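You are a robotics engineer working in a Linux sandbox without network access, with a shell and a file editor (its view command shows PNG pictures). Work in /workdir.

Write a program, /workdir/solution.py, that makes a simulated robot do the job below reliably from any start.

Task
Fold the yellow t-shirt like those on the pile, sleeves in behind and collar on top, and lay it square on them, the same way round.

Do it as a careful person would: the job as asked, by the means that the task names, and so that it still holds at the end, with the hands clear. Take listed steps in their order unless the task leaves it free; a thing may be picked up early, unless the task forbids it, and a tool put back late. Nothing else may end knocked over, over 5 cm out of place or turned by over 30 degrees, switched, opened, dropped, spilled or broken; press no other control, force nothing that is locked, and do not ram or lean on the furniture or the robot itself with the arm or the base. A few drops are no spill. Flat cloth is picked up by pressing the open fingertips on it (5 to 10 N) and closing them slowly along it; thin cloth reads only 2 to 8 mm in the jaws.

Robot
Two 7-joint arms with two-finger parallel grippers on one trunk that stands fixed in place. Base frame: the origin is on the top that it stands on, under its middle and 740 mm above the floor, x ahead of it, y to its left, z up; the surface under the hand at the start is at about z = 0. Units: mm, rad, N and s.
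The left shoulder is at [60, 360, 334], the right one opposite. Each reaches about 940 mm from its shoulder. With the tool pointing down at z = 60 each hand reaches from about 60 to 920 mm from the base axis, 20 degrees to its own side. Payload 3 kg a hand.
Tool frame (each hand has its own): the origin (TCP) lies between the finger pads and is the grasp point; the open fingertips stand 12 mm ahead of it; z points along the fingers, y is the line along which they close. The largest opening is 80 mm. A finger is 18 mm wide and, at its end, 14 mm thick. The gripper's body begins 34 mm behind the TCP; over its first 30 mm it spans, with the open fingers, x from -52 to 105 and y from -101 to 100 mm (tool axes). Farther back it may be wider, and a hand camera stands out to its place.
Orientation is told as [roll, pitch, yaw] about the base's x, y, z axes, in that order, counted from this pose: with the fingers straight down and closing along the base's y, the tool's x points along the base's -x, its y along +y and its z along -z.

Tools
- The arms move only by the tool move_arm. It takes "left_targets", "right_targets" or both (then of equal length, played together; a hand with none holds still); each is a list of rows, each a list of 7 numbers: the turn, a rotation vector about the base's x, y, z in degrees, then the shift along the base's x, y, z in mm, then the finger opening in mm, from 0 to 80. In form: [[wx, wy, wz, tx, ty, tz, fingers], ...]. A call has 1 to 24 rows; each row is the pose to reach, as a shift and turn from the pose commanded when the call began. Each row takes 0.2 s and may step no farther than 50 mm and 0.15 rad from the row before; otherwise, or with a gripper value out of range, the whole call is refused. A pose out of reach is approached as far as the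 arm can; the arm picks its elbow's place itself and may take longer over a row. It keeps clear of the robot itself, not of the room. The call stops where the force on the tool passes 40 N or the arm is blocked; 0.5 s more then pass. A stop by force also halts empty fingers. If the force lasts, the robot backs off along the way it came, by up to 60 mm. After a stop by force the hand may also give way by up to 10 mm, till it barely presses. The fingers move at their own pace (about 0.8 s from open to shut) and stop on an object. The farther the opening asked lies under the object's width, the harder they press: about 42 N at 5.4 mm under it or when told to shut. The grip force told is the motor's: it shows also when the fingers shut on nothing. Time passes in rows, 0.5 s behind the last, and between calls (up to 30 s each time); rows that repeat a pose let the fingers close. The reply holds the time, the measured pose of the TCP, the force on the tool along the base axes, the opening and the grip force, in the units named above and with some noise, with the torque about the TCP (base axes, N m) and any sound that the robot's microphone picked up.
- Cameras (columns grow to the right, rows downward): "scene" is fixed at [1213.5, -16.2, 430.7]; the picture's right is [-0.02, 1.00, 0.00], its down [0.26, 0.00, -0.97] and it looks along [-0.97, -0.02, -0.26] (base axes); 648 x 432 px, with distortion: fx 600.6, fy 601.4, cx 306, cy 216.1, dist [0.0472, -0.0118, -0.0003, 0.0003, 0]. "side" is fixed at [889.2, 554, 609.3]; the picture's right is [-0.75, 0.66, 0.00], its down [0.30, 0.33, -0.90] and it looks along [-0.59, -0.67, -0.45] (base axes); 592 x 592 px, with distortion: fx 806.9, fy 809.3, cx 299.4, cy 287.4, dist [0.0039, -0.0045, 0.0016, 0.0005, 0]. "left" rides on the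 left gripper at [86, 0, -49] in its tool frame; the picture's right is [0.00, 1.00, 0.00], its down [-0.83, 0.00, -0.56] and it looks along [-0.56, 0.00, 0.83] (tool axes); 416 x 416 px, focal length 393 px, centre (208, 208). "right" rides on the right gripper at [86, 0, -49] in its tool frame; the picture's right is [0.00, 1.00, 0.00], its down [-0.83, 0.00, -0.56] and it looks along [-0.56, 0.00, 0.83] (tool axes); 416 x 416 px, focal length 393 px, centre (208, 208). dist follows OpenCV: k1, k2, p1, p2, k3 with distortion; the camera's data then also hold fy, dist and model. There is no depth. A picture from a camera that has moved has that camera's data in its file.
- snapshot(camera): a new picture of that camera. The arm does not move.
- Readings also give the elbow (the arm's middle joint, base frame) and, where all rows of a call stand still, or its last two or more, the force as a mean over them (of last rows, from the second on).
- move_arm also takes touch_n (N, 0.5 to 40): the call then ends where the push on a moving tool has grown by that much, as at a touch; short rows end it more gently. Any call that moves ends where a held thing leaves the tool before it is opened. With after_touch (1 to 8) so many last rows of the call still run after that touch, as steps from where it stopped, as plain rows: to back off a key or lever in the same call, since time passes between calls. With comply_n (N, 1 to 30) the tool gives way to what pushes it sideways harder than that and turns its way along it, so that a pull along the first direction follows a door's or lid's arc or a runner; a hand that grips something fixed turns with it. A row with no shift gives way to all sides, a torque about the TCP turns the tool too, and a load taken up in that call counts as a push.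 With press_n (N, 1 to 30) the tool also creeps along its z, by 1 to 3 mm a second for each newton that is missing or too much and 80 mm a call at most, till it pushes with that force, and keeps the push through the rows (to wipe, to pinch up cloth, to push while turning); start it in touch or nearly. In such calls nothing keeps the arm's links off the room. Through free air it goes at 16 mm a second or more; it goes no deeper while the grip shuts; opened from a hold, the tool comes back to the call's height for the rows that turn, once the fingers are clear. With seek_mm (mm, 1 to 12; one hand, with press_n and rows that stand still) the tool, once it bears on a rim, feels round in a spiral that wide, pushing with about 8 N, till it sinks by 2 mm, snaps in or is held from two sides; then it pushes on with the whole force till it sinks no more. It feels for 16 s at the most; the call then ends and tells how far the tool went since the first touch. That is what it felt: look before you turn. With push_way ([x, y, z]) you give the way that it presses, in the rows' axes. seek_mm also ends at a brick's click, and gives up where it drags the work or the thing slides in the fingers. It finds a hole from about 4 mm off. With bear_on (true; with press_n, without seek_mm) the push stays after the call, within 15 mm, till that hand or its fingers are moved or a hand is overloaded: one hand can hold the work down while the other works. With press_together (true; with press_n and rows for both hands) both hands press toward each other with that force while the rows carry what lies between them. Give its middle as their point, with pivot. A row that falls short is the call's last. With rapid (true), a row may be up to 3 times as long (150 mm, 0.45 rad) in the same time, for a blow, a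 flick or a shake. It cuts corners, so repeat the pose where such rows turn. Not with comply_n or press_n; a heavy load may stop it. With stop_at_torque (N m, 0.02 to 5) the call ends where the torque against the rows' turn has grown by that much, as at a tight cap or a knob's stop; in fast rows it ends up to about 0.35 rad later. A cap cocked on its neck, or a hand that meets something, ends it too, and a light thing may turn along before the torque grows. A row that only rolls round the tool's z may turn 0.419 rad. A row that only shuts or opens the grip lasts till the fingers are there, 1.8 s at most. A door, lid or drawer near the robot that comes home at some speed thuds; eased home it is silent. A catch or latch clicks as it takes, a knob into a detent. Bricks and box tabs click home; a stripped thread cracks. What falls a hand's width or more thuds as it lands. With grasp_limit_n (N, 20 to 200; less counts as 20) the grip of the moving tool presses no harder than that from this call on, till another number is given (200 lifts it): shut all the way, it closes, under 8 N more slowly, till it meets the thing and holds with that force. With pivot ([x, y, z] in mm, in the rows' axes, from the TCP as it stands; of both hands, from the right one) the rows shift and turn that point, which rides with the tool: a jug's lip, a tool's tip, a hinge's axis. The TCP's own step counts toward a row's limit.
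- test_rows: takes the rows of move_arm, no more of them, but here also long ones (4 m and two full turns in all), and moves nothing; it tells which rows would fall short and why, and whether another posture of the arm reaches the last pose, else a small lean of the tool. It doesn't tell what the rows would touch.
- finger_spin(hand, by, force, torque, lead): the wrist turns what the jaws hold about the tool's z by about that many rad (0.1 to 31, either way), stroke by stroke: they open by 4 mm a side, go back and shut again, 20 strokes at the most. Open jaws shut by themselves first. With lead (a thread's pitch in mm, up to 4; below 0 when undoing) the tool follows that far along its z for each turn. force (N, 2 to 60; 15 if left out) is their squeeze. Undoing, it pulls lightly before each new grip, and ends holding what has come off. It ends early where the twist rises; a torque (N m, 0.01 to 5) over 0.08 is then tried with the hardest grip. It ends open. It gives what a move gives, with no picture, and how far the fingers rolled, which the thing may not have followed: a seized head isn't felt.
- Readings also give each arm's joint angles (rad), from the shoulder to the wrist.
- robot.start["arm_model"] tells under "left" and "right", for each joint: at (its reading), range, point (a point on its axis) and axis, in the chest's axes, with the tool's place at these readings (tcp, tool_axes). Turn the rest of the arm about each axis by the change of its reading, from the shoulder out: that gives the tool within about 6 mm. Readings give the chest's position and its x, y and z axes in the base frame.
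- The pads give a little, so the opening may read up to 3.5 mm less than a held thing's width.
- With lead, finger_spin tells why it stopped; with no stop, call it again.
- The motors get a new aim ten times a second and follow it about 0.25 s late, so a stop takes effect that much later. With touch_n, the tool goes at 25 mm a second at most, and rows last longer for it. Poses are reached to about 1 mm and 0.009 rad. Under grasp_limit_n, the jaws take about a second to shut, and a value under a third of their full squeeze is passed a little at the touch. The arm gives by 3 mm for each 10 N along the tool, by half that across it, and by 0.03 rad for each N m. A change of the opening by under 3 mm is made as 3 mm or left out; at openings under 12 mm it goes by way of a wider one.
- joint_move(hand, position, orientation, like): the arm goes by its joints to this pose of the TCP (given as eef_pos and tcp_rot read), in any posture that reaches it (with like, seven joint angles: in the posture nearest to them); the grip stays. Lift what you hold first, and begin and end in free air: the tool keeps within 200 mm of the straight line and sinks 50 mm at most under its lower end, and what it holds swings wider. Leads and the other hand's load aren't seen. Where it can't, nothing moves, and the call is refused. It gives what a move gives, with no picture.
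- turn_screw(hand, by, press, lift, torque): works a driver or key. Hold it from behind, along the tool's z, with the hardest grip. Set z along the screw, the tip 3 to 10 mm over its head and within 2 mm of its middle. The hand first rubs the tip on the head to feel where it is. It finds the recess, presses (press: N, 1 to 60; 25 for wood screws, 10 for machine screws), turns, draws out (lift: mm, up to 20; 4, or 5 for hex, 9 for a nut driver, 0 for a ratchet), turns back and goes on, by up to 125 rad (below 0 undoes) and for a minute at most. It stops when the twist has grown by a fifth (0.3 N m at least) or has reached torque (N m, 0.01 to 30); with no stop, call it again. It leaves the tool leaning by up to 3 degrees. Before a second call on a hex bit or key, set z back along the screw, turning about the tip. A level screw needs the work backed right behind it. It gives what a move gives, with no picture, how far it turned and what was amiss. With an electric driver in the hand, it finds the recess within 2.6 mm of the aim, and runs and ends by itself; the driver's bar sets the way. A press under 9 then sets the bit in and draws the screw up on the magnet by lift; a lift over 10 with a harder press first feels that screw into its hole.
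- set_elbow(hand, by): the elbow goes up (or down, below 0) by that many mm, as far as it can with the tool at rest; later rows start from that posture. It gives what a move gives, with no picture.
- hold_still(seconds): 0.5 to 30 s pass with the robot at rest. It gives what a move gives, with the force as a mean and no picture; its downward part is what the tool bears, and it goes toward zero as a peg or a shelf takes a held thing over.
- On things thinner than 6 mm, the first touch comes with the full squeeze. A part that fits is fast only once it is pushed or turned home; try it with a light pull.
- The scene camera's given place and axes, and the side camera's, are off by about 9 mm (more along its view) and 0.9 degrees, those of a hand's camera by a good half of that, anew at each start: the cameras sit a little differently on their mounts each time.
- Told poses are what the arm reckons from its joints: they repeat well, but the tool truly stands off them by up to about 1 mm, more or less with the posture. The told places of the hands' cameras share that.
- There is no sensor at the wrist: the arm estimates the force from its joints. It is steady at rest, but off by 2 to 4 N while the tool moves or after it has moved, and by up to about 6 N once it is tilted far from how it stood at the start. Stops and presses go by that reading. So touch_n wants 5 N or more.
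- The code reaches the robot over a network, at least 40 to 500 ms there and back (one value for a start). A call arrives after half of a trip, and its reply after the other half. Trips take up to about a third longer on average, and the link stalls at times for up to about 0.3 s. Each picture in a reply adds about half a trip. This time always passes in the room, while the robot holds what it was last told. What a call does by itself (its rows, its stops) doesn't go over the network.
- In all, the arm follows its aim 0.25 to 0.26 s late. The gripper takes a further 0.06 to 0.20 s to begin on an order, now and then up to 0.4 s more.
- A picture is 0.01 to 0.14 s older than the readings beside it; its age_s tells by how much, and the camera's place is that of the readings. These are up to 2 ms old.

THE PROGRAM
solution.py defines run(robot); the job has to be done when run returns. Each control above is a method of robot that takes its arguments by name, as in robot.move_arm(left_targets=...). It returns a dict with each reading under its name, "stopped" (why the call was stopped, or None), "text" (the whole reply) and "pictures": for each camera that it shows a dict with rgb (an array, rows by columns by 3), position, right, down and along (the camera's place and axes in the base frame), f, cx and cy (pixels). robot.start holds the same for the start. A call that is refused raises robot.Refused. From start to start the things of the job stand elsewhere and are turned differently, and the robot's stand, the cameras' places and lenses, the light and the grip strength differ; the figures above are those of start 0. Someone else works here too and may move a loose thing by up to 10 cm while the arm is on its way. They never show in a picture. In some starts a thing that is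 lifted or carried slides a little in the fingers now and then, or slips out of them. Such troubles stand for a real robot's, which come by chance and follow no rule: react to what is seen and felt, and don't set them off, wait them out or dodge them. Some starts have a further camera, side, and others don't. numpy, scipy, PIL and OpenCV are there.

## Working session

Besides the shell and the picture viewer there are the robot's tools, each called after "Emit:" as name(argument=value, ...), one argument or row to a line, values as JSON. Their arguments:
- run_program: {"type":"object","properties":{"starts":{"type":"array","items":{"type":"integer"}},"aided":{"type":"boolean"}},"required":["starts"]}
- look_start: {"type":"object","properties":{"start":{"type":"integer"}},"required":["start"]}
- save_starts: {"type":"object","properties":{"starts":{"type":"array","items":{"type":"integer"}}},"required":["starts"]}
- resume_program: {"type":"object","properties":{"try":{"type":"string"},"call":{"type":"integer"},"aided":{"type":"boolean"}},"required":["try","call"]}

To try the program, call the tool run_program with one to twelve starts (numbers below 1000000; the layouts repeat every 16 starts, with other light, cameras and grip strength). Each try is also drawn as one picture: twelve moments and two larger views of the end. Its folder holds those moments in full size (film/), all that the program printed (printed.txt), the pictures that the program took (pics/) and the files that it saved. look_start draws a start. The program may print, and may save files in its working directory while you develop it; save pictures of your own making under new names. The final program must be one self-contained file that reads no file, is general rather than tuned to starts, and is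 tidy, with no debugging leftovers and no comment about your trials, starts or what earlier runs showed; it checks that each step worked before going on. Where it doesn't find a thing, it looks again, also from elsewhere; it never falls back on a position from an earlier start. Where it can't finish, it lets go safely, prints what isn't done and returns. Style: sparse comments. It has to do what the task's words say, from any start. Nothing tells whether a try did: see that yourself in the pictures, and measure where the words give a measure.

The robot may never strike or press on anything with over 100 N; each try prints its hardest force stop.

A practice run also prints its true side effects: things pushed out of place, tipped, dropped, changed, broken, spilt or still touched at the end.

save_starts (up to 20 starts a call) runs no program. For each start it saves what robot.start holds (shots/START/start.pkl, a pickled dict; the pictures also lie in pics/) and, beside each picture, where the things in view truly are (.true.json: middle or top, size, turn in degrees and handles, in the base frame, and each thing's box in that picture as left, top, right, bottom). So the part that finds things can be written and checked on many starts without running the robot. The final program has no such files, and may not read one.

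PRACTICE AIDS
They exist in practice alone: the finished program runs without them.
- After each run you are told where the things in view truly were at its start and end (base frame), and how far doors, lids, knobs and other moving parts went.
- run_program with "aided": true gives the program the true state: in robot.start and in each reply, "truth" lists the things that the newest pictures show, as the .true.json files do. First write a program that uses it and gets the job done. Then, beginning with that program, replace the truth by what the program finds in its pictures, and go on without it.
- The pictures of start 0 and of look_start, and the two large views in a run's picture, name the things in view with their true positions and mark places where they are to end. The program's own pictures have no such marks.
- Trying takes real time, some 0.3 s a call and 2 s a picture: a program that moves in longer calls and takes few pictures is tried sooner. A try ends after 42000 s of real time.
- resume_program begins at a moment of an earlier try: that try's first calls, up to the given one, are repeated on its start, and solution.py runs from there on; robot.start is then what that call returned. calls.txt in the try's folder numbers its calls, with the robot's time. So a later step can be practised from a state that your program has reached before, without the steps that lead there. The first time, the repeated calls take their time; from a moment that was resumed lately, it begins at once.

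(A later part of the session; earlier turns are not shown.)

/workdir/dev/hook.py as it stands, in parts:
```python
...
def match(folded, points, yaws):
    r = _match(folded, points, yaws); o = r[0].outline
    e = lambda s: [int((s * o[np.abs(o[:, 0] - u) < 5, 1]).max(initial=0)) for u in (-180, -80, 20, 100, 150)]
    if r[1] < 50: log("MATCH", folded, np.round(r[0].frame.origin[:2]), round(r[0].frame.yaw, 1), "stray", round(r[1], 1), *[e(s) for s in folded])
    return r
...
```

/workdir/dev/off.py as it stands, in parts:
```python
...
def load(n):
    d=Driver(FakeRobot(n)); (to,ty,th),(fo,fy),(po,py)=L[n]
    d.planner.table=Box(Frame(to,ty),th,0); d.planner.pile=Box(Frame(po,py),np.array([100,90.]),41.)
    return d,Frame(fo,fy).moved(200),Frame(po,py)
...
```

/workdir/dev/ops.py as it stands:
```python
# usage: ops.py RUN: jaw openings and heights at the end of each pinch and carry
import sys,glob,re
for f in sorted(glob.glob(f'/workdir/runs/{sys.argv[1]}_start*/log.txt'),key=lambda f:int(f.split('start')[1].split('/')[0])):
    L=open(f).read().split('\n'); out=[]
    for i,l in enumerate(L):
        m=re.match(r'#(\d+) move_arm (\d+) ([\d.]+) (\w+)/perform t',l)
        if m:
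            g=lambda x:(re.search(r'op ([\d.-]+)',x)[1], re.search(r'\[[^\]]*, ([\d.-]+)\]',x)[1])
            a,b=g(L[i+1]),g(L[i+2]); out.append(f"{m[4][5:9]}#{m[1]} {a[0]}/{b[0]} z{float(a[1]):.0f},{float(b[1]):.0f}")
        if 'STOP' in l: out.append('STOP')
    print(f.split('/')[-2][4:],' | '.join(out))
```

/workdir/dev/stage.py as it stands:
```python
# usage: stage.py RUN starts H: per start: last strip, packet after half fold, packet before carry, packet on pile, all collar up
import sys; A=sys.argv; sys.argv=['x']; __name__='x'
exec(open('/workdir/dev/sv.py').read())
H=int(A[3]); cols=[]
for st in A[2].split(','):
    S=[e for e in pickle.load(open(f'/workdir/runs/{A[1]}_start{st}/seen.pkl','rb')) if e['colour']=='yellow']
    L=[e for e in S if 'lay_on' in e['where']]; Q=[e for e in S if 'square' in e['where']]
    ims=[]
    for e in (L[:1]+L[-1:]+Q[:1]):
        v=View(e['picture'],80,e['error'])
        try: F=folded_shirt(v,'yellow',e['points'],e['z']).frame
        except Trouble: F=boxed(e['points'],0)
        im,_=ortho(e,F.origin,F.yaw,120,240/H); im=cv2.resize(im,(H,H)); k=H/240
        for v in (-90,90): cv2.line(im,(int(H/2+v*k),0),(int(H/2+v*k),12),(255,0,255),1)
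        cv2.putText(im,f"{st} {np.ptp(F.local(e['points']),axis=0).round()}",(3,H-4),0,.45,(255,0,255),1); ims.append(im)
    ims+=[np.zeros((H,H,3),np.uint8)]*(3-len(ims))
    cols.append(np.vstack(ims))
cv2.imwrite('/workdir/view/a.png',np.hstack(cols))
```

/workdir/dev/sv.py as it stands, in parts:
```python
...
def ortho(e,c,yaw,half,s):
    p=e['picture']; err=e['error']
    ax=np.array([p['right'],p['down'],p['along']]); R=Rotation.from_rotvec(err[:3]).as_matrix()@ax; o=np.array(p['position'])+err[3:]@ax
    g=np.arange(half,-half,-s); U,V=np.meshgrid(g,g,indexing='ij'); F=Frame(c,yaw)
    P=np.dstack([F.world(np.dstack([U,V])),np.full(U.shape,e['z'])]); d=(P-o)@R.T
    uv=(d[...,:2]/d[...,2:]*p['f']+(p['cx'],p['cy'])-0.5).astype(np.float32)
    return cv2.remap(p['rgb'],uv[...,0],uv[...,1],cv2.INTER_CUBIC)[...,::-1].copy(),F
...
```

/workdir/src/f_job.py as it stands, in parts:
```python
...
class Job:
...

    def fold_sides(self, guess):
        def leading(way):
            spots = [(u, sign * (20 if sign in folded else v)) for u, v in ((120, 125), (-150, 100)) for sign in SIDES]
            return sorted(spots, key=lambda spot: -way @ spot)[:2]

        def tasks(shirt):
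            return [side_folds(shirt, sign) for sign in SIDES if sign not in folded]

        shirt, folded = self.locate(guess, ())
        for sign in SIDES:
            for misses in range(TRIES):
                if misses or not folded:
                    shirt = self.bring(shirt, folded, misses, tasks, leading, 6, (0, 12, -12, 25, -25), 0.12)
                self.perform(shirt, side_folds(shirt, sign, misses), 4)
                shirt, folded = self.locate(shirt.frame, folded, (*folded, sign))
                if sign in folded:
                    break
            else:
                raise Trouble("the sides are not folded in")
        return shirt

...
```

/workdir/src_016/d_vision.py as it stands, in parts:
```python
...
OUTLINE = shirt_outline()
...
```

Emit:
run_program(
  starts=[20,23,25,30,17,18,27,28,21,26,19,29],
  aided=true,
)

```text
start 20: the program ran to its end; ended at 262 s after 136 calls; force stops 0; side effects: none; picture: runs/018_start20/film.png
truly, at the start (base frame, mm): yellow t-shirt middle [411.0, -51.0, 2.0], its own corners (two of the hem, then the upper outer ends) [[253.0, -250.0, 2.0], [173.0, 40.0, 3.0], [447.0, 198.0, 3.0], [569.0, -246.0, 3.0]], the middle of its top edge [584.0, -3.0, 2.0], 100% lying open; folded t-shirt middle [279.0, -441.0, 30.0], turned -58.0 degrees; folded t-shirt middle [279.0, -436.0, 10.0], turned -61.0 degrees
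truly, at the end (base frame, mm): yellow t-shirt middle [270.0, -444.0, 53.0], its own corners (two of the hem, then the upper outer ends) [[328.0, -372.0, 49.0], [360.0, -425.0, 51.0], [285.0, -426.0, 59.0], [246.0, -414.0, 57.0]], the middle of its top edge [344.0, -392.0, 46.0], 28% lying open; folded t-shirt middle [279.0, -441.0, 30.0], turned -58.0 degrees; folded t-shirt middle [279.0, -436.0, 10.0], turned -61.0 degrees

start 23: the program ran to its end; ended at 380 s after 184 calls; force stops 0; side effects: none; picture: runs/018_start23/film.png
truly, at the start (base frame, mm): yellow t-shirt middle [353.0, 19.0, 2.0], its own corners (two of the hem, then the upper outer ends) [[159.0, -145.0, 2.0], [138.0, 155.0, 3.0], [437.0, 256.0, 3.0], [470.0, -203.0, 3.0]], the middle of its top edge [532.0, 32.0, 2.0], 100% lying open; folded t-shirt middle [340.0, -435.0, 30.0], turned -68.0 degrees; folded t-shirt middle [342.0, -424.0, 10.0], turned -71.0 degrees
truly, at the end (base frame, mm): yellow t-shirt middle [327.0, -439.0, 54.0], its own corners (two of the hem, then the upper outer ends) [[406.0, -385.0, 59.0], [417.0, -426.0, 55.0], [333.0, -398.0, 58.0], [307.0, -433.0, 45.0]], the middle of its top edge [410.0, -392.0, 56.0], 27% lying open; folded t-shirt middle [340.0, -435.0, 30.0], turned -68.0 degrees; folded t-shirt middle [342.0, -424.0, 10.0], turned -71.0 degrees

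start 25: the program ran to its end; ended at 321 s after 171 calls; force stops 0; side effects: none; picture: runs/018_start25/film.png
truly, at the start (base frame, mm): yellow t-shirt middle [319.0, -53.0, 2.0], its own corners (two of the hem, then the upper outer ends) [[559.0, 30.0, 2.0], [469.0, -258.0, 3.0], [153.0, -242.0, 3.0], [291.0, 197.0, 3.0]], the middle of its top edge [147.0, 1.0, 2.0], 100% lying open; folded t-shirt middle [440.0, 273.0, 30.0], turned 83.0 degrees; folded t-shirt middle [436.0, 269.0, 10.0], turned 80.0 degrees
truly, at the end (base frame, mm): yellow t-shirt middle [448.0, 272.0, 54.0], its own corners (two of the hem, then the upper outer ends) [[346.0, 244.0, 54.0], [354.0, 318.0, 50.0], [428.0, 226.0, 60.0], [470.0, 246.0, 48.0]], the middle of its top edge [359.0, 275.0, 51.0], 27% lying open; folded t-shirt middle [440.0, 273.0, 30.0], turned 83.0 degrees; folded t-shirt middle [436.0, 269.0, 10.0], turned 80.0 degrees

start 30: the program ran to its end; ended at 359 s after 159 calls; force stops 0; side effects: none; picture: runs/018_start30/film.png
truly, at the start (base frame, mm): yellow t-shirt middle [380.0, -3.0, 2.0], its own corners (two of the hem, then the upper outer ends) [[139.0, -82.0, 2.0], [234.0, 204.0, 3.0], [549.0, 183.0, 3.0], [404.0, -254.0, 3.0]], the middle of its top edge [551.0, -60.0, 2.0], 100% lying open; folded t-shirt middle [324.0, -410.0, 30.0], turned -66.0 degrees; folded t-shirt middle [326.0, -400.0, 10.0], turned -69.0 degrees
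truly, at the end (base frame, mm): yellow t-shirt middle [311.0, -412.0, 54.0], its own corners (two of the hem, then the upper outer ends) [[380.0, -347.0, 58.0], [412.0, -416.0, 56.0], [308.0, -370.0, 65.0], [300.0, -391.0, 45.0]], the middle of its top edge [398.0, -377.0, 58.0], 28% lying open; folded t-shirt middle [324.0, -410.0, 30.0], turned -66.0 degrees; folded t-shirt middle [326.0, -400.0, 10.0], turned -69.0 degrees

start 17: the program ran to its end; ended at 338 s after 170 calls; force stops 0; side effects: none; picture: runs/018_start17/film.png
truly, at the start (base frame, mm): yellow t-shirt middle [396.0, -105.0, 2.0], its own corners (two of the hem, then the upper outer ends) [[161.0, -202.0, 2.0], [233.0, 90.0, 2.0], [549.0, 94.0, 3.0], [439.0, -353.0, 3.0]], the middle of its top edge [571.0, -148.0, 2.0], 100% lying open; folded t-shirt middle [279.0, -448.0, 30.0], turned -90.0 degrees; folded t-shirt middle [284.0, -443.0, 10.0], turned -93.0 degrees
truly, at the end (base frame, mm): yellow t-shirt middle [264.0, -449.0, 52.0], its own corners (two of the hem, then the upper outer ends) [[370.0, -418.0, 52.0], [362.0, -482.0, 50.0], [275.0, -427.0, 47.0], [215.0, -407.0, 48.0]], the middle of its top edge [350.0, -441.0, 47.0], 31% lying open; folded t-shirt middle [279.0, -448.0, 30.0], turned -90.0 degrees; folded t-shirt middle [284.0, -443.0, 10.0], turned -93.0 degrees
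Not finished: the shirt does not lie square on the pile

start 18: the program ran to its end; ended at 341 s after 168 calls; force stops 0; side effects: none; picture: runs/018_start18/film.png
truly, at the start (base frame, mm): yellow t-shirt middle [273.0, -49.0, 2.0], its own corners (two of the hem, then the upper outer ends) [[317.0, -299.0, 2.0], [47.0, -166.0, 3.0], [111.0, 144.0, 3.0], [524.0, -60.0, 3.0]], the middle of its top edge [353.0, 113.0, 2.0], 100% lying open; folded t-shirt middle [491.0, -379.0, 30.0], turned -22.0 degrees; folded t-shirt middle [485.0, -370.0, 10.0], turned -24.0 degrees
truly, at the end (base frame, mm): yellow t-shirt middle [487.0, -388.0, 53.0], its own corners (two of the hem, then the upper outer ends) [[495.0, -291.0, 57.0], [568.0, -312.0, 57.0], [452.0, -363.0, 65.0], [446.0, -386.0, 50.0]], the middle of its top edge [523.0, -305.0, 61.0], 28% lying open; folded t-shirt middle [491.0, -379.0, 30.0], turned -22.0 degrees; folded t-shirt middle [485.0, -370.0, 10.0], turned -24.0 degrees

start 27: the program ran to its end; ended at 378 s after 173 calls; force stops 0; side effects: none; picture: runs/018_start27/film.png
truly, at the start (base frame, mm): yellow t-shirt middle [297.0, -39.0, 2.0], its own corners (two of the hem, then the upper outer ends) [[112.0, -214.0, 2.0], [75.0, 85.0, 3.0], [369.0, 202.0, 3.0], [425.0, -255.0, 3.0]], the middle of its top edge [475.0, -17.0, 2.0], 100% lying open; folded t-shirt middle [285.0, -442.0, 30.0], turned -62.0 degrees; folded t-shirt middle [286.0, -434.0, 10.0], turned -65.0 degrees
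truly, at the end (base frame, mm): yellow t-shirt middle [272.0, -445.0, 54.0], its own corners (two of the hem, then the upper outer ends) [[347.0, -378.0, 66.0], [375.0, -441.0, 45.0], [260.0, -415.0, 56.0], [259.0, -462.0, 46.0]], the middle of its top edge [345.0, -391.0, 64.0], 27% lying open; folded t-shirt middle [285.0, -442.0, 30.0], turned -62.0 degrees; folded t-shirt middle [286.0, -434.0, 10.0], turned -65.0 degrees

start 28: the program ran to its end; ended at 391 s after 172 calls; force stops 0; side effects: none; picture: runs/018_start28/film.png
truly, at the start (base frame, mm): yellow t-shirt middle [296.0, -41.0, 2.0], its own corners (two of the hem, then the upper outer ends) [[135.0, -238.0, 2.0], [60.0, 54.0, 3.0], [336.0, 207.0, 3.0], [451.0, -239.0, 3.0]], the middle of its top edge [470.0, 4.0, 2.0], 100% lying open
truly, at the end (base frame, mm): yellow t-shirt middle [275.0, -472.0, 53.0], its own corners (two of the hem, then the upper outer ends) [[336.0, -392.0, 49.0], [368.0, -446.0, 58.0], [269.0, -429.0, 66.0], [244.0, -445.0, 55.0]], the middle of its top edge [340.0, -414.0, 46.0], 27% lying open; folded t-shirt middle [281.0, -464.0, 30.0], turned -57.0 degrees; folded t-shirt middle [281.0, -459.0, 10.0], turned -60.0 degrees

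start 21: the program ran to its end; ended at 375 s after 155 calls; force stops 0; side effects: none; picture: runs/018_start21/film.png
truly, at the start (base frame, mm): yellow t-shirt middle [424.0, -41.0, 2.0], its own corners (two of the hem, then the upper outer ends) [[243.0, -220.0, 2.0], [199.0, 78.0, 3.0], [490.0, 201.0, 3.0], [557.0, -254.0, 3.0]], the middle of its top edge [602.0, -15.0, 2.0], 100% lying open; folded t-shirt middle [316.0, -510.0, 30.0], turned -112.0 degrees; folded t-shirt middle [319.0, -508.0, 10.0], turned -114.0 degrees
truly, at the end (base frame, mm): yellow t-shirt middle [305.0, -505.0, 54.0], its own corners (two of the hem, then the upper outer ends) [[406.0, -500.0, 55.0], [378.0, -573.0, 54.0], [332.0, -467.0, 56.0], [293.0, -473.0, 46.0]], the middle of its top edge [393.0, -535.0, 49.0], 27% lying open; folded t-shirt middle [316.0, -510.0, 30.0], turned -112.0 degrees; folded t-shirt middle [319.0, -508.0, 10.0], turned -114.0 degrees

start 26: the program ran to its end; ended at 412 s after 169 calls; force stops 0; side effects: none; picture: runs/018_start26/film.png
truly, at the start (base frame, mm): yellow t-shirt middle [370.0, -83.0, 2.0], its own corners (two of the hem, then the upper outer ends) [[268.0, -315.0, 2.0], [117.0, -55.0, 3.0], [343.0, 167.0, 3.0], [573.0, -231.0, 3.0]], the middle of its top edge [526.0, 8.0, 2.0], 100% lying open; folded t-shirt middle [253.0, -545.0, 30.0], turned -115.0 degrees; folded t-shirt middle [256.0, -543.0, 10.0], turned -117.0 degrees
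truly, at the end (base frame, mm): yellow t-shirt middle [240.0, -541.0, 54.0], its own corners (two of the hem, then the upper outer ends) [[339.0, -556.0, 48.0], [306.0, -605.0, 51.0], [257.0, -503.0, 56.0], [255.0, -534.0, 46.0]], the middle of its top edge [326.0, -568.0, 48.0], 27% lying open; folded t-shirt middle [253.0, -545.0, 30.0], turned -115.0 degrees; folded t-shirt middle [256.0, -543.0, 10.0], turned -117.0 degrees

start 19: the program ran to its end; ended at 376 s after 179 calls; force stops 0; side effects: none; picture: runs/018_start19/film.png
truly, at the start (base frame, mm): yellow t-shirt middle [277.0, 1.0, 2.0], its own corners (two of the hem, then the upper outer ends) [[463.0, 175.0, 2.0], [498.0, -124.0, 3.0], [204.0, -239.0, 3.0], [150.0, 218.0, 3.0]], the middle of its top edge [98.0, -20.0, 2.0], 100% lying open; folded t-shirt middle [402.0, 322.0, 30.0], turned 67.0 degrees; folded t-shirt middle [399.0, 320.0, 10.0], turned 64.0 degrees
truly, at the end (base frame, mm): yellow t-shirt middle [411.0, 313.0, 55.0], its own corners (two of the hem, then the upper outer ends) [[311.0, 326.0, 57.0], [338.0, 385.0, 51.0], [392.0, 274.0, 55.0], [432.0, 283.0, 45.0]], the middle of its top edge [320.0, 341.0, 50.0], 26% lying open; folded t-shirt middle [402.0, 322.0, 30.0], turned 67.0 degrees; folded t-shirt middle [399.0, 320.0, 10.0], turned 64.0 degrees

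start 29: the program ran to its end; ended at 333 s after 163 calls; force stops 0; side effects: none; picture: runs/018_start29/film.png
truly, at the start (base frame, mm): yellow t-shirt middle [369.0, 47.0, 2.0], its own corners (two of the hem, then the upper outer ends) [[206.0, -148.0, 2.0], [133.0, 144.0, 3.0], [411.0, 295.0, 3.0], [522.0, -152.0, 3.0]], the middle of its top edge [543.0, 91.0, 2.0], 100% lying open; folded t-shirt middle [467.0, -354.0, 30.0], turned -125.0 degrees; folded t-shirt middle [468.0, -350.0, 10.0], turned -128.0 degrees
truly, at the end (base frame, mm): yellow t-shirt middle [457.0, -348.0, 54.0], its own corners (two of the hem, then the upper outer ends) [[548.0, -372.0, 49.0], [508.0, -426.0, 49.0], [481.0, -343.0, 61.0], [464.0, -298.0, 50.0]], the middle of its top edge [530.0, -401.0, 43.0], 27% lying open; folded t-shirt middle [467.0, -354.0, 30.0], turned -125.0 degrees; folded t-shirt middle [468.0, -350.0, 10.0], turned -128.0 degrees
```

```bash
cd /workdir; python3 dev/ops.py 018; grep -E "STOP|FAILED|REFUSED|NOT IN|PERFORMED False|out of reach" runs/018_start*/log.txt | cut -c1-230; grep -E "MATCH \(1, -1\)" runs/018_start*/log.txt | cut -c10-130; for f in runs/018_start*; do echo $f $(grep PACKET $f/log.txt | tail -1); done; python3 dev/stage.py 018 20,23,25,30,17,18 310; cp view/a.png view/b.png; python3 dev/stage.py 018 27,28,21,26,19,29 310
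```

```text
start17 side#61 3.6/4.6 z14,14 | side#80 3.1/3.4 z14,15 | in_h#118 3.6/4.8 z16,16 | n_pi#158 7.2/7.9 z18,18
start18 side#59 3.4/3.1 z14,14 | side#78 4.0/2.8 z15,14 | in_h#116 6.2/6.8 z16,15 | n_pi#156 8.4/9.3 z18,18
start19 side#47 3.5/5.2 z14,14 | side#66 1.0/2.4 z15,14 | side#88 3.5/4.2 z15,14 | in_h#128 4.2/4.2 z16,16 | n_pi#167 6.3/7.7 z18,20
start20 side#44 3.2/2.9 z14,14 | side#63 2.2/2.7 z15,14 | in_h#84 3.4/4.5 z17,16 | n_pi#124 8.8/8.3 z18,18
start21 side#44 3.5/2.5 z14,14 | side#63 2.3/3.2 z14,14 | in_h#101 5.3/4.6 z16,15 | n_pi#142 8.5/8.5 z18,18
start23 side#67 2.3/2.1 z14,14 | side#90 2.3/2.3 z14,14 | in_h#130 6.4/3.0 z15,16 | n_pi#172 8.5/7.4 z18,18
start25 side#47 3.5/2.3 z16,14 | side#66 2.3/2.0 z15,15 | in_h#106 2.7/5.9 z16,16 | n_pi#159 7.8/8.2 z18,18
start26 side#59 3.1/2.3 z14,15 | side#78 3.1/2.5 z14,15 | in_h#115 3.4/4.2 z16,17 | n_pi#156 6.9/8.8 z18,19
start27 side#61 2.2/2.4 z14,15 | side#80 2.4/2.8 z14,15 | in_h#118 6.3/6.3 z15,17 | n_pi#161 7.8/8.0 z21,18
start28 side#60 2.3/2.5 z14,14 | side#79 2.2/2.7 z15,14 | in_h#118 6.8/5.6 z15,17 | n_pi#160 7.4/8.8 z18,18
start29 side#65 3.4/4.0 z15,14 | side#86 2.5/2.5 z14,14 | in_h#110 3.7/6.2 z17,16 | n_pi#151 8.4/8.4 z18,18
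start30 side#61 3.8/2.6 z14,14 | side#80 2.3/2.5 z14,14 | in_h#104 3.6/4.5 z16,16 | n_pi#147 8.3/7.4 z19,18
runs/018_start19/log.txt:PERFORMED False
start17/log.txt:MATCH (1, -1) [392. -89.] -4.9 stray 8.7 [84, 92, 94, 93, 91] [88, 92, 91, 94, 94]
start17/log.txt:MATCH (1, -1) [390. -90.] -49.0 stray 8.7 [83, 92, 96, 93, 93] [86, 91, 92, 94, 95]
start18/log.txt:MATCH (1, -1) [415. -58.] 38.6 stray 5.7 [85, 89, 89, 84, 83] [85, 88, 87, 86, 84]
start18/log.txt:MATCH (1, -1) [385. -58.] 53.0 stray 6.6 [84, 89, 89, 84, 82] [84, 88, 87, 85, 85]
start19/log.txt:MATCH (1, -1) [289.   4.] -172.8 stray 6.4 [84, 85, 85, 81, 78] [83, 86, 83, 81, 79]
start19/log.txt:MATCH (1, -1) [439.  53.] -142.9 stray 6.8 [85, 86, 85, 82, 80] [84, 86, 83, 82, 81]
start20/log.txt:MATCH (1, -1) [399. -51.] 16.3 stray 8.8 [85, 87, 88, 91, 92] [84, 87, 88, 90, 90]
start21/log.txt:MATCH (1, -1) [410. -38.] 8.4 stray 6.1 [84, 88, 88, 84, 82] [87, 87, 86, 85, 81]
start21/log.txt:MATCH (1, -1) [409. -38.] -5.9 stray 5.5 [84, 88, 86, 84, 80] [87, 87, 84, 85, 81]
start23/log.txt:MATCH (1, -1) [372.  25.] 5.9 stray 11.1 [80, 85, 89, 88, 84] [83, 84, 86, 88, 86]
start23/log.txt:MATCH (1, -1) [399.  24.] 5.9 stray 10.8 [79, 84, 88, 87, 85] [81, 85, 86, 88, 86]
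start25/log.txt:MATCH (1, -1) [331. -74.] 170.3 stray 9.9 [91, 84, 81, 84, 84] [82, 87, 87, 82, 78]
start25/log.txt:MATCH (1, -1) [391. -74.] 111.9 stray 7.4 [84, 83, 83, 84, 84] [79, 85, 85, 83, 81]
start26/log.txt:MATCH (1, -1) [419. -89.] 30.1 stray 5.0 [86, 88, 88, 87, 84] [84, 89, 87, 86, 86]
start26/log.txt:MATCH (1, -1) [419. -88.] 59.7 stray 6.7 [87, 87, 87, 86, 84] [85, 89, 86, 86, 85]
start27/log.txt:MATCH (1, -1) [371. -19.] 13.8 stray 10.8 [91, 87, 85, 87, 81] [82, 90, 88, 82, 80]
start27/log.txt:MATCH (1, -1) [369. -18.] 59.0 stray 12.9 [92, 89, 85, 86, 79] [84, 91, 89, 83, 79]
start28/log.txt:MATCH (1, -1) [371. -91.] 13.9 stray 5.2 [82, 85, 85, 85, 82] [84, 85, 84, 84, 84]
start28/log.txt:MATCH (1, -1) [370. -87.] 73.5 stray 9.5 [82, 86, 85, 84, 81] [86, 86, 84, 83, 84]
start29/log.txt:MATCH (1, -1) [416.  44.] 11.8 stray 5.1 [85, 87, 86, 84, 82] [86, 87, 85, 85, 84]
start30/log.txt:MATCH (1, -1) [428.  54.] -21.2 stray 6.8 [83, 89, 89, 87, 85] [87, 88, 87, 88, 86]
runs/018_start17 PACKET [ 277. -449.] 5.4 [199. 200.] rel pile [-1. 0.] 5.0
runs/018_start18 PACKET [ 491. -381.] 68.7 [195. 180.] rel pile [-1. 2.] -0.1
runs/018_start19 PACKET [398. 319.] 157.6 [194. 180.] rel pile [1. 4.] 0.4
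runs/018_start20 PACKET [ 276. -442.] 28.9 [196. 189.] rel pile [-2. 3.] -4.0
runs/018_start21 PACKET [ 314. -506.] -18.0 [193. 182.] rel pile [-3. 3.] 3.3
runs/018_start23 PACKET [ 334. -437.] 21.4 [196. 179.] rel pile [-6. 1.] -0.7
runs/018_start25 PACKET [442. 274.] 173.8 [196. 175.] rel pile [0. 1.] 0.7
runs/018_start26 PACKET [ 248. -546.] -26.2 [191. 183.] rel pile [-4. -0.] -1.9
runs/018_start27 PACKET [ 282. -442.] 25.7 [190. 185.] rel pile [-3. 2.] -2.5
runs/018_start28 PACKET [ 281. -468.] 37.4 [195. 177.] rel pile [-1. -2.] 3.8
runs/018_start29 PACKET [ 460. -354.] -34.4 [188. 183.] rel pile [-5. -2.] 0.4
runs/018_start30 PACKET [ 320. -412.] 21.1 [196. 181.] rel pile [-3. 1.] -2.7
```

View /workdir/view/b.png

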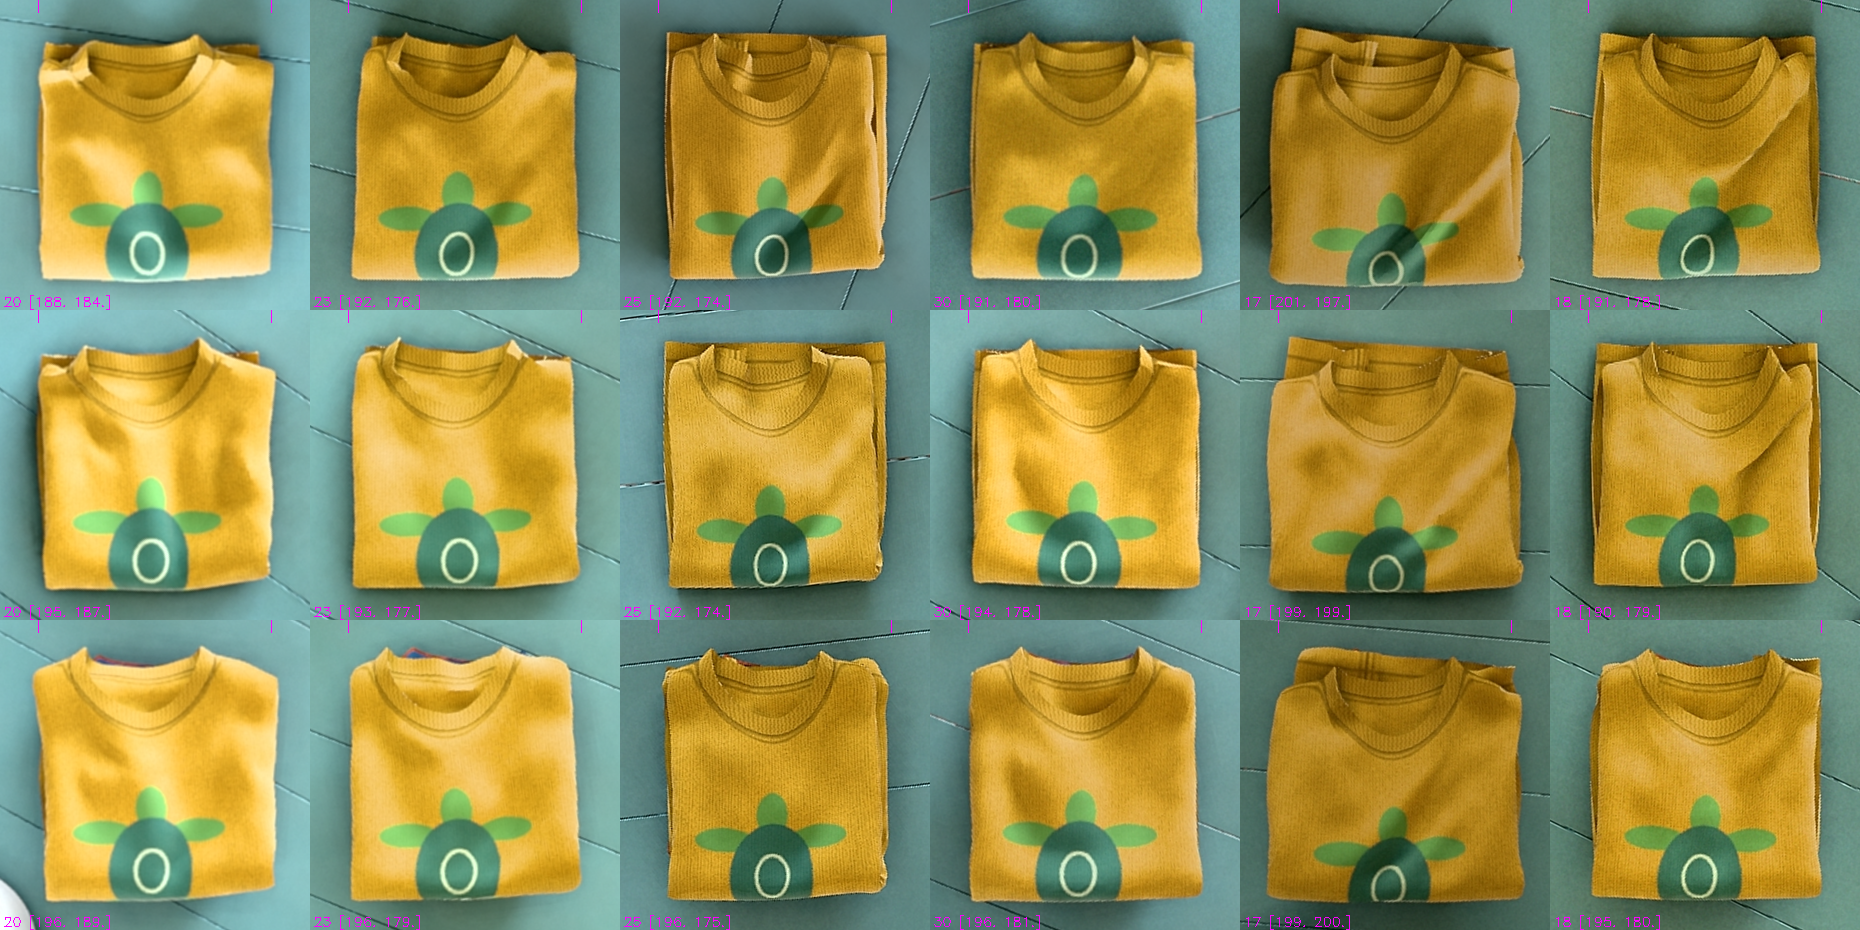

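View /workdir/view/a.png

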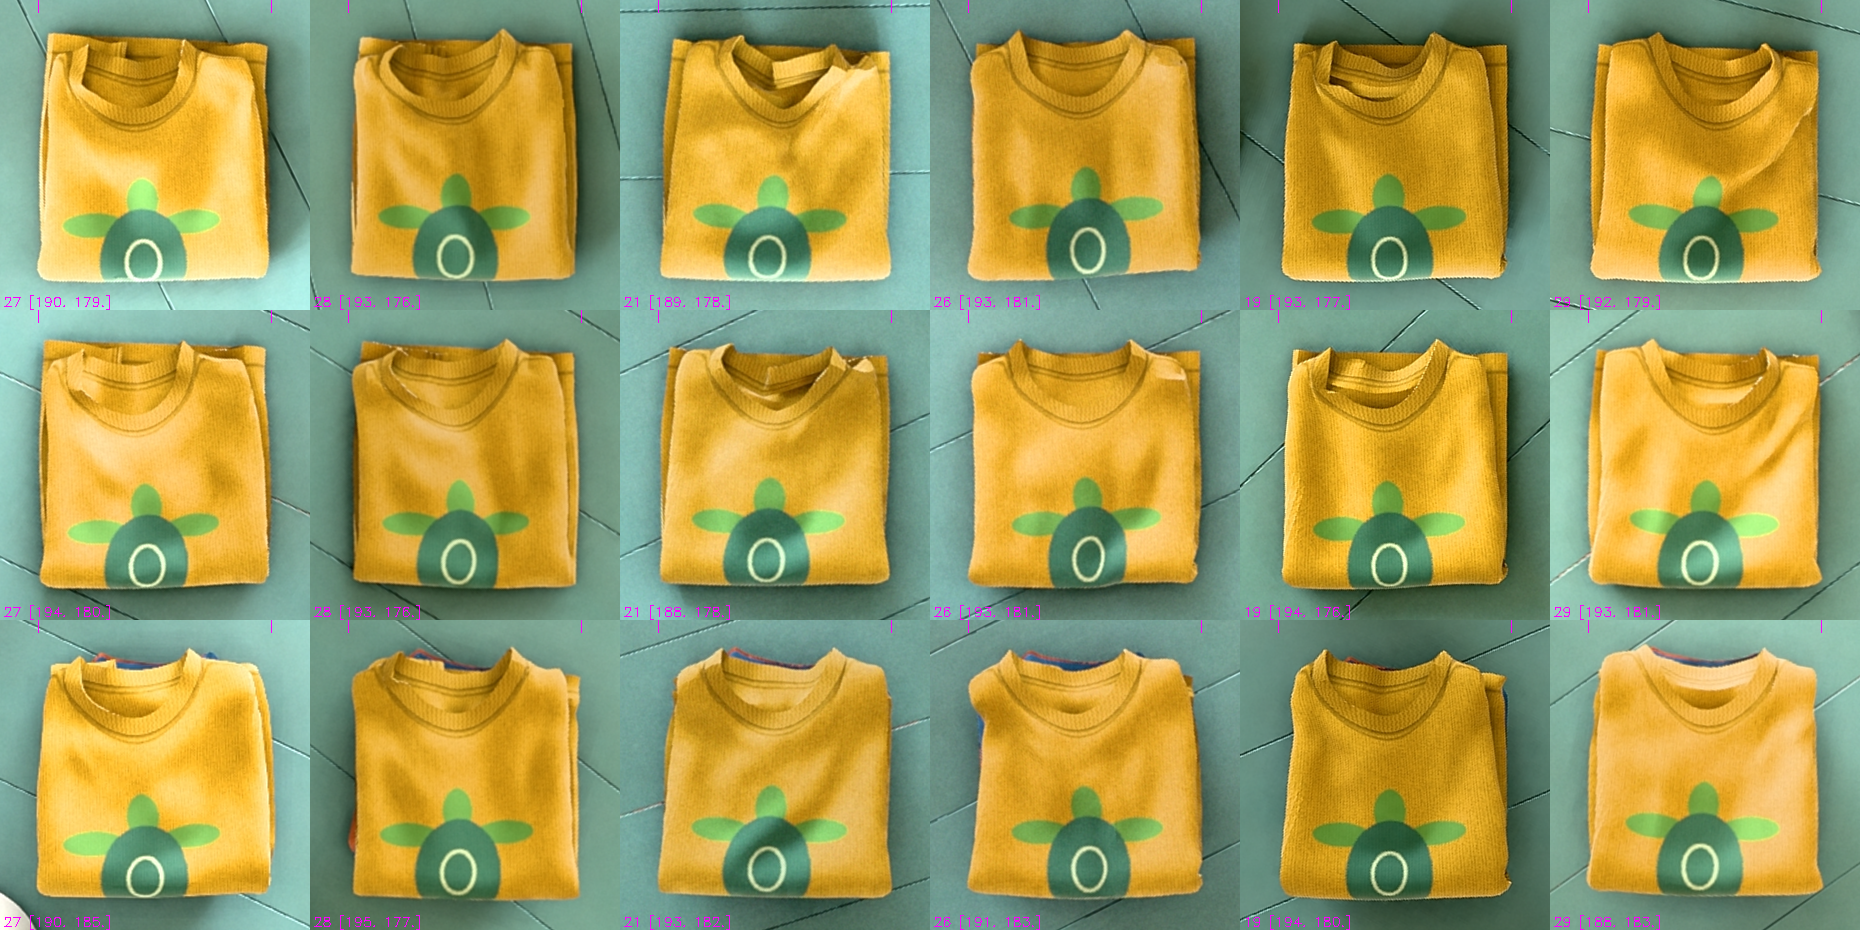

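```bash
cd /workdir && cat > dev/strips.py <<'EOF'
# usage: strips.py RUN starts H: the strip after the side folds and before the half fold
import sys; A=sys.argv; sys.argv=['x']; __name__='x'
exec(open('/workdir/dev/sv.py').read())
H=int(A[3]); cols=[]
for st in A[2].split(','):
    S=[e for e in pickle.load(open(f'/workdir/runs/{A[1]}_start{st}/seen.pkl','rb')) if e['colour']=='yellow']
    e=[e for e in S if e['where']=='fold_sides'][-1]
    F=match((1,-1),e['points'],range(0,360,10))[0].frame
    im,_=ortho(e,F.origin,F.yaw,215,430/H); im=cv2.resize(im,(H,H))[:,int(H*.22):int(H*.78)].copy()
    cv2.putText(im,st,(3,14),0,.5,(255,0,255),1); cols.append(im)
n=1900//cols[0].shape[1]; n=min(n,6); cols+=[cols[0]*0]*(-len(cols)%n)
cv2.imwrite('/workdir/view/a.png',np.vstack([np.hstack(cols[i:i+n]) for i in range(0,len(cols),n)]))
EOF
python3 dev/strips.py 018 17,18,19,20,21,23,25,26,27,28,29,30 520; grep -v "^FOUND" runs/018_start17/log.txt | cut -c1-170 | sed -n '18,135p' | grep -A2 -E "perform t|COST|MATCH|STATION" | grep -v "^--"
```

```text
MATCH () [393. -96.] -4.1 stray 13.5
STATION [393. -96.] -4 -> [393. -96.] -4 2s
COST 0.3
#53 move_arm 9  fold_sides/perform/approach/go_to t=105.1 (2s) 
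       l [488.8, 120.5, 252.0] [-4.  1. 28.] F [0.2, 0.3, 1.1] op 79.9 q [ 0.49 -0.08  0.01  2.4   0.07  0.78  0.93]
#58 move_arm 2  fold_sides/perform t=109.8 (3s) 
       l [488.5, 119.8, 18.1] [-3.  0. 28.] F [0.2, 0.1, 0.0] op 32.2 q [0.48 0.49 0.03 2.4  0.06 0.21 0.93]
       r [231.2, 63.6, 18.7] [-3. -0. -4.] F [-0.4, -0.4, 1.5] op 32.2 q [ 1.19  0.44 -0.01  2.46 -0.06  0.28  1.32]
#61 move_arm 7 7 fold_sides/perform t=114.5 (31s) 
       l [495.0, 109.4, 14.2] [-3. -0. 28.] F [-0.3, 2.0, 7.2] op 3.6 q [0.49 0.52 0.03 2.37 0.07 0.21 0.94]
       r [230.0, 50.7, 14.5] [-3. -0. -4.] F [-0.1, 1.2, 7.6] op 4.6 q [ 1.19  0.44 -0.01  2.5  -0.07  0.25  1.31]
#62 move_arm 12  fold_sides/perform t=117.7 (45s) 
       l [485.0, -110.6, 27.2] [ 18.   2. -31.] F [-1.0, 1.5, 0.9] op 2.9 q [ 0.84  0.78  0.05  1.71 -0.45  0.83  0.67]
       r [226.9, -34.3, 26.7] [10. -3. -1.] F [1.1, 0.3, 1.7] op 4.3 q [ 0.94  0.35  0.12  2.86 -0.02 -0.24  1.08]
#63 move_arm 7  fold_sides/perform t=119.8 (23s) 
       l [453.3, -164.1, 39.9] [ -1.   3. -31.] F [-0.3, -1.6, -0.5] op 30.0 q [ 0.69  0.78  0.26  1.72 -0.23  0.71  0.51]
       r [227.5, -96.1, 40.3] [ 0. -2.  1.] F [1.0, -1.2, -0.5] op 30.2 q [ 1.19  0.19 -0.16  2.96 -0.01 -0.04  1.03]
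MATCH (1,) [394. -91.] -5.5 stray 11.7 [85, 96, 100, 100, 101]
COST 1.6
#72 move_arm 15  fold_sides/perform/approach/go_to t=144.0 (2s) 
       l [208.8, -216.4, 253.2] [-3. -3. -7.] F [-0.3, 0.5, 0.6] op 30.0 q [ 1.27  0.2   0.06  2.04 -0.06  0.85  1.24]
#77 move_arm 2  fold_sides/perform t=148.7 (5s) 
       l [209.2, -216.6, 19.0] [ 3.  0. -6.] F [-0.2, 0.1, 1.1] op 33.1 q [ 1.3   0.68  0.02  1.97 -0.06  0.54  1.26]
       r [455.1, -315.7, 17.9] [  2.   0. -37.] F [1.8, 0.2, -0.3] op 31.9 q [0.07 0.37 0.05 2.69 0.11 0.06 0.66]
#80 move_arm 7 7 fold_sides/perform t=153.4 (29s) 
       l [209.9, -203.7, 14.2] [ 3. -0. -6.] F [0.2, -2.4, 5.9] op 3.1 q [ 1.3   0.66  0.01  2.01 -0.06  0.51  1.26]
       r [462.8, -305.8, 14.6] [  1.   1. -36.] F [-0.9, -1.9, 9.0] op 3.4 q [0.1  0.39 0.04 2.65 0.11 0.09 0.66]
#81 move_arm 12  fold_sides/perform t=156.8 (37s) 
       l [220.6, -121.4, 27.5] [ -9.  -1. -10.] F [0.7, -0.7, 0.5] op 2.9 q [1.08 0.5  0.15 2.42 0.01 0.09 1.02]
       r [489.6, -89.2, 26.3] [-19.   0.  22.] F [0.9, -1.6, 1.4] op 3.1 q [ 0.55  0.52  0.05  2.23 -0.68  0.58  0.83]
#82 move_arm 7  fold_sides/perform t=158.9 (21s) 
       l [232.3, -60.0, 38.5] [ -0.  -1. -10.] F [-0.6, -1.1, -0.7] op 30.0 q [ 1.18  0.37 -0.01  2.53 -0.08  0.22  1.09]
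       r [468.1, -33.1, 40.4] [ 0.  1. 22.] F [0.9, 0.5, -0.7] op 30.0 q [ 0.31  0.52  0.32  2.27 -0.37  0.42  0.56]
MATCH (1, -1) [392. -89.] -4.9 stray 8.7 [84, 92, 94, 93, 91] [88, 92, 91, 94, 94]
STATION [392. -89.] -5 -> [392. -89.] -50 6s
#93 move_arm 10  fold_in_half/bring/slide/approach/go_to t=186.2 (2s) 
       l [242.0, -76.6, 251.6] [  0.  -1. -85.] F [0.8, -0.9, 1.0] op 30.0 q [ 1.11 -0.12  0.06  2.44  0.01  0.81 -0.31]
```

View /workdir/view/a.png

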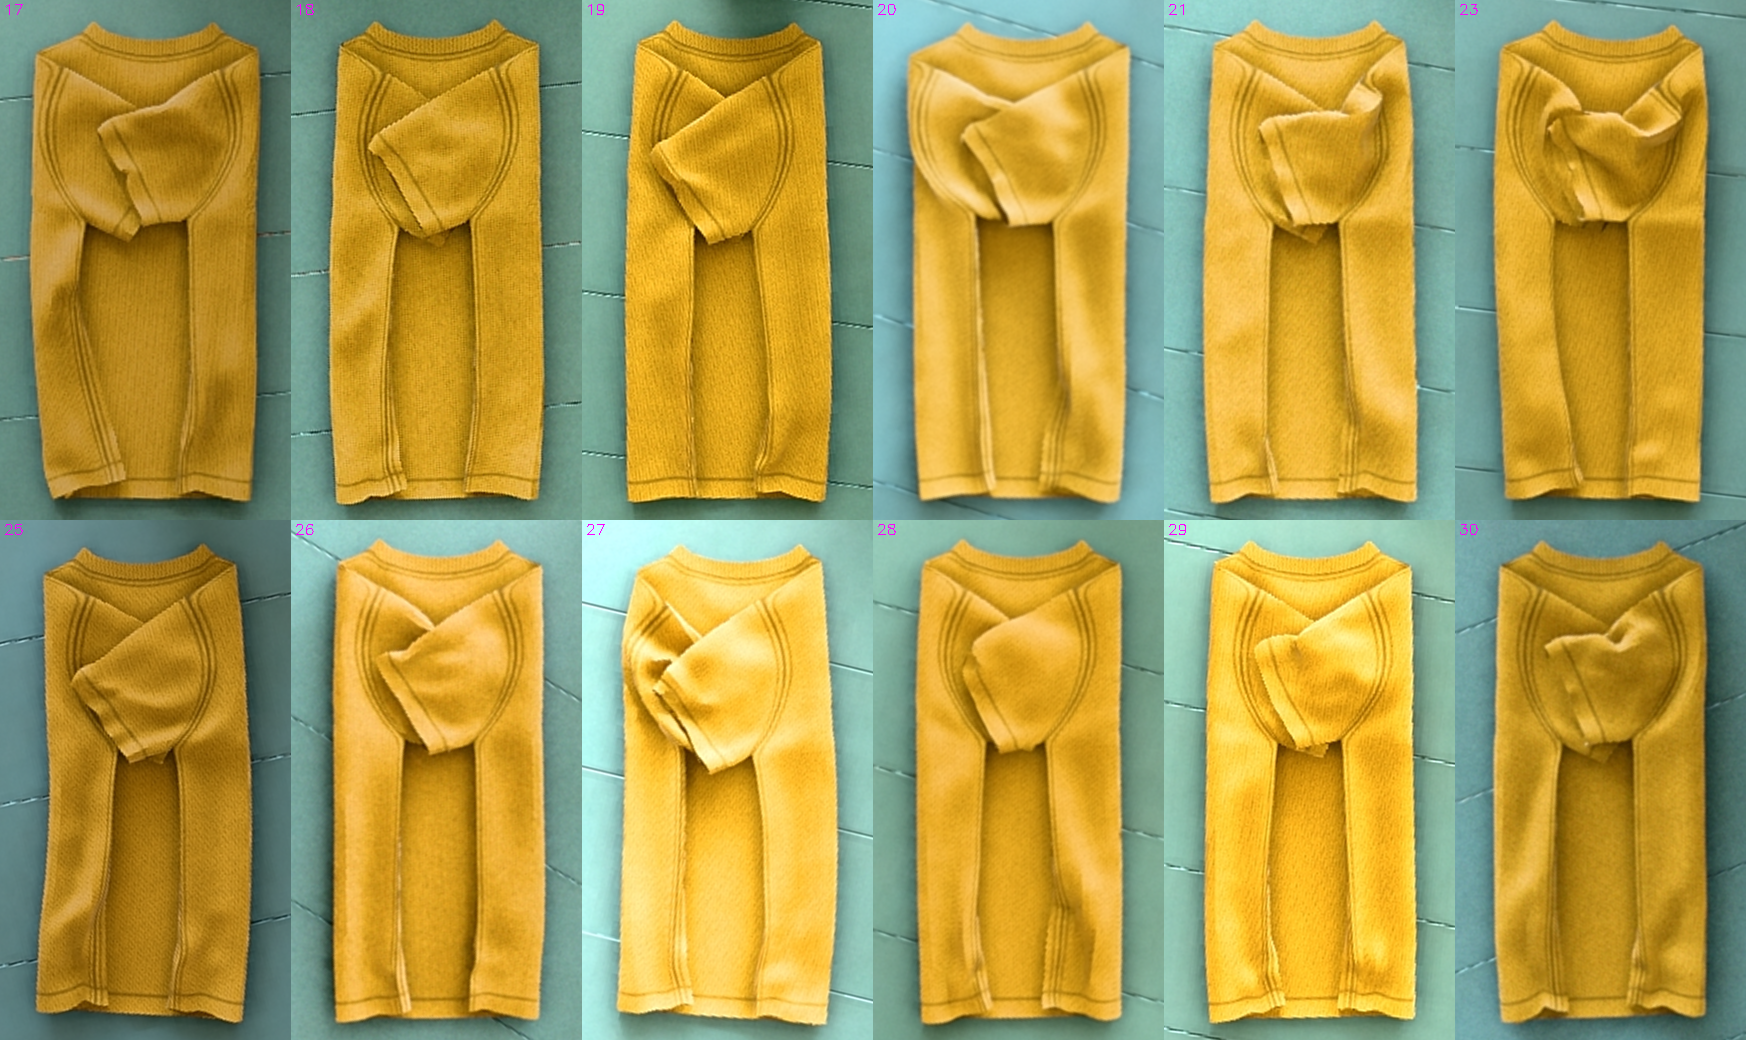

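```bash
cd /workdir && for f in runs/01[68]_start*; do echo "$f: $(grep -E "MATCH \(\)|STATION" $f/log.txt | sed -n '2,5p' | grep -v "STATION.*\[ *\([0-9.]*\) *\([-0-9.]*\)\] \([-0-9]*\) -> \[ *\1 *\2\] \3 " | sed 's/MATCH ()//; s/STATION//' | tr '\n' '|' | cut -c1-170)"; done; cat > dev/flat.py <<'EOF'
import sys; A=sys.argv; sys.argv=['x']; __name__='x'
exec(open('/workdir/dev/sv.py').read())
H=int(A[3]); cols=[]
for st in A[2].split(','):
    S=[e for e in pickle.load(open(f'/workdir/runs/{A[1]}_start{st}/seen.pkl','rb')) if e['colour']=='yellow']
    e=[e for e in S if e['where']=='fold_sides/bring'][-1]
    F=match((),e['points'],range(0,360,10))[0].frame
    im,_=ortho(e,F.origin,F.yaw,255,510/H); im=cv2.resize(im,(H,H))
    cv2.polylines(im,[np.int32((255-OUTLINE[:,::-1])*H/510)],True,(255,0,255),1)
    cv2.putText(im,st,(3,14),0,.5,(255,0,255),1); cols.append(im)
n=1900//H; cols+=[cols[0]*0]*(-len(cols)%n)
cv2.imwrite('/workdir/view/a.png',np.vstack([np.hstack(cols[i:i+n]) for i in range(0,len(cols),n)]))
EOF
python3 dev/flat.py 018 17,18,23,26,27,28,29,30 470
```

```text
runs/016_start0:  [299. -43.] 52.7 stray 3.8| [299. -43.] 53 -> [449. -43.] 53 55s| [449. -42.] 52.9 stray 4.4|
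runs/016_start1:  [ 390. -105.] -14.0 stray 4.1| [ 387. -100.] -15 -> [ 387. -100.] -45 2s|
runs/016_start10:  [364. -86.] 29.8 stray 3.5| [364. -86.] 30 -> [424. -86.] 30 20s| [422. -86.] 30.0 stray 3.5|
runs/016_start11:  [291. -38.] 7.2 stray 3.4| [291. -38.] 7 -> [351. -88.] 7 26s| [351. -86.] 7.2 stray 4.1|
runs/016_start12:  [288. -43.] 14.7 stray 4.2| [288. -43.] 15 -> [378. -93.] 15 26s| [379. -92.] 13.7 stray 8.9|
runs/016_start13:  [362.  44.] 14.3 stray 3.6| [362.  44.] 14 -> [362.  44.] 2 11s| [363.  41.] 3.5 stray 14.4|
runs/016_start15:  [ 320. -104.] 27.5 stray 3.4| [ 320. -104.] 27 -> [ 410. -154.] 27 28s| [ 408. -154.] 27.5 stray 4.2|
runs/016_start2:  [269. -56.] 63.9 stray 3.7| [269. -56.] 64 -> [419. -56.] 39 44s| [418. -58.] 39.3 stray 4.8|
runs/016_start3:  [284.   3.] -173.1 stray 3.0| [288.   3.] -173 -> [408. -47.] -113 56s|
runs/016_start5:  [417. -42.] 8.7 stray 3.4| [299. -58.] -173 -> [ 340. -140.] -21 44s|
runs/016_start6:  [422.  18.] 13.0 stray 3.8| [309.  -1.] -165 -> [ 400. -140.] 13 1s|
runs/016_start8:  [270. -52.] 164.2 stray 3.8| [270. -52.] 164 -> [300.  -2.] 164 19s| [299.  -2.] 164.1 stray 4.6|
runs/018_start17:  [ 388. -103.] -13.5 stray 3.3| [ 388. -103.] -13 -> [ 388. -103.] -1 7s| [393. -96.] -4.1 stray 13.5|
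runs/018_start18:  [270. -55.] 63.8 stray 3.5| [270. -55.] 64 -> [420. -55.] 39 43s| [418. -57.] 39.5 stray 4.5|
runs/018_start19:  [284.   3.] -173.1 stray 3.2| [289.   4.] -173 -> [439.  54.] -143 67s|
runs/018_start20:  [405. -54.] 15.6 stray 3.7| [278. -91.] -172 -> [ 340. -140.] -327 1s|
runs/018_start21:  [416. -42.] 8.2 stray 3.5| [410. -38.] 8 -> [410. -38.] -7 1s|
runs/018_start23:  [346.  20.] 4.0 stray 3.4| [346.  20.] 4 -> [376.  20.] 4 7s| [375.  21.] 4.1 stray 3.7|
runs/018_start25:  [326. -53.] 162.5 stray 3.3| [331. -74.] 170 -> [391. -74.] 110 10s|
runs/018_start26:  [365. -87.] 30.0 stray 3.5| [365. -87.] 30 -> [425. -87.] 30 17s| [423. -87.] 30.1 stray 3.4|
runs/018_start27:  [290. -40.] 7.3 stray 10.3| [290. -40.] 7 -> [380. -40.] 7 22s| [380. -40.] 7.3 stray 5.6|
runs/018_start28:  [288. -42.] 14.4 stray 3.9| [288. -42.] 14 -> [378. -92.] 14 29s| [379. -91.] 14.3 stray 3.9|
runs/018_start29:  [362.  45.] 13.7 stray 4.0| [362.  45.] 14 -> [422.  45.] 14 12s| [421.  45.] 13.3 stray 4.2|
runs/018_start30:  [374.  -2.] -19.1 stray 3.4| [374.  -2.] -19 -> [434.  48.] -19 16s| [432.  48.] -19.4 stray 4.2|
```

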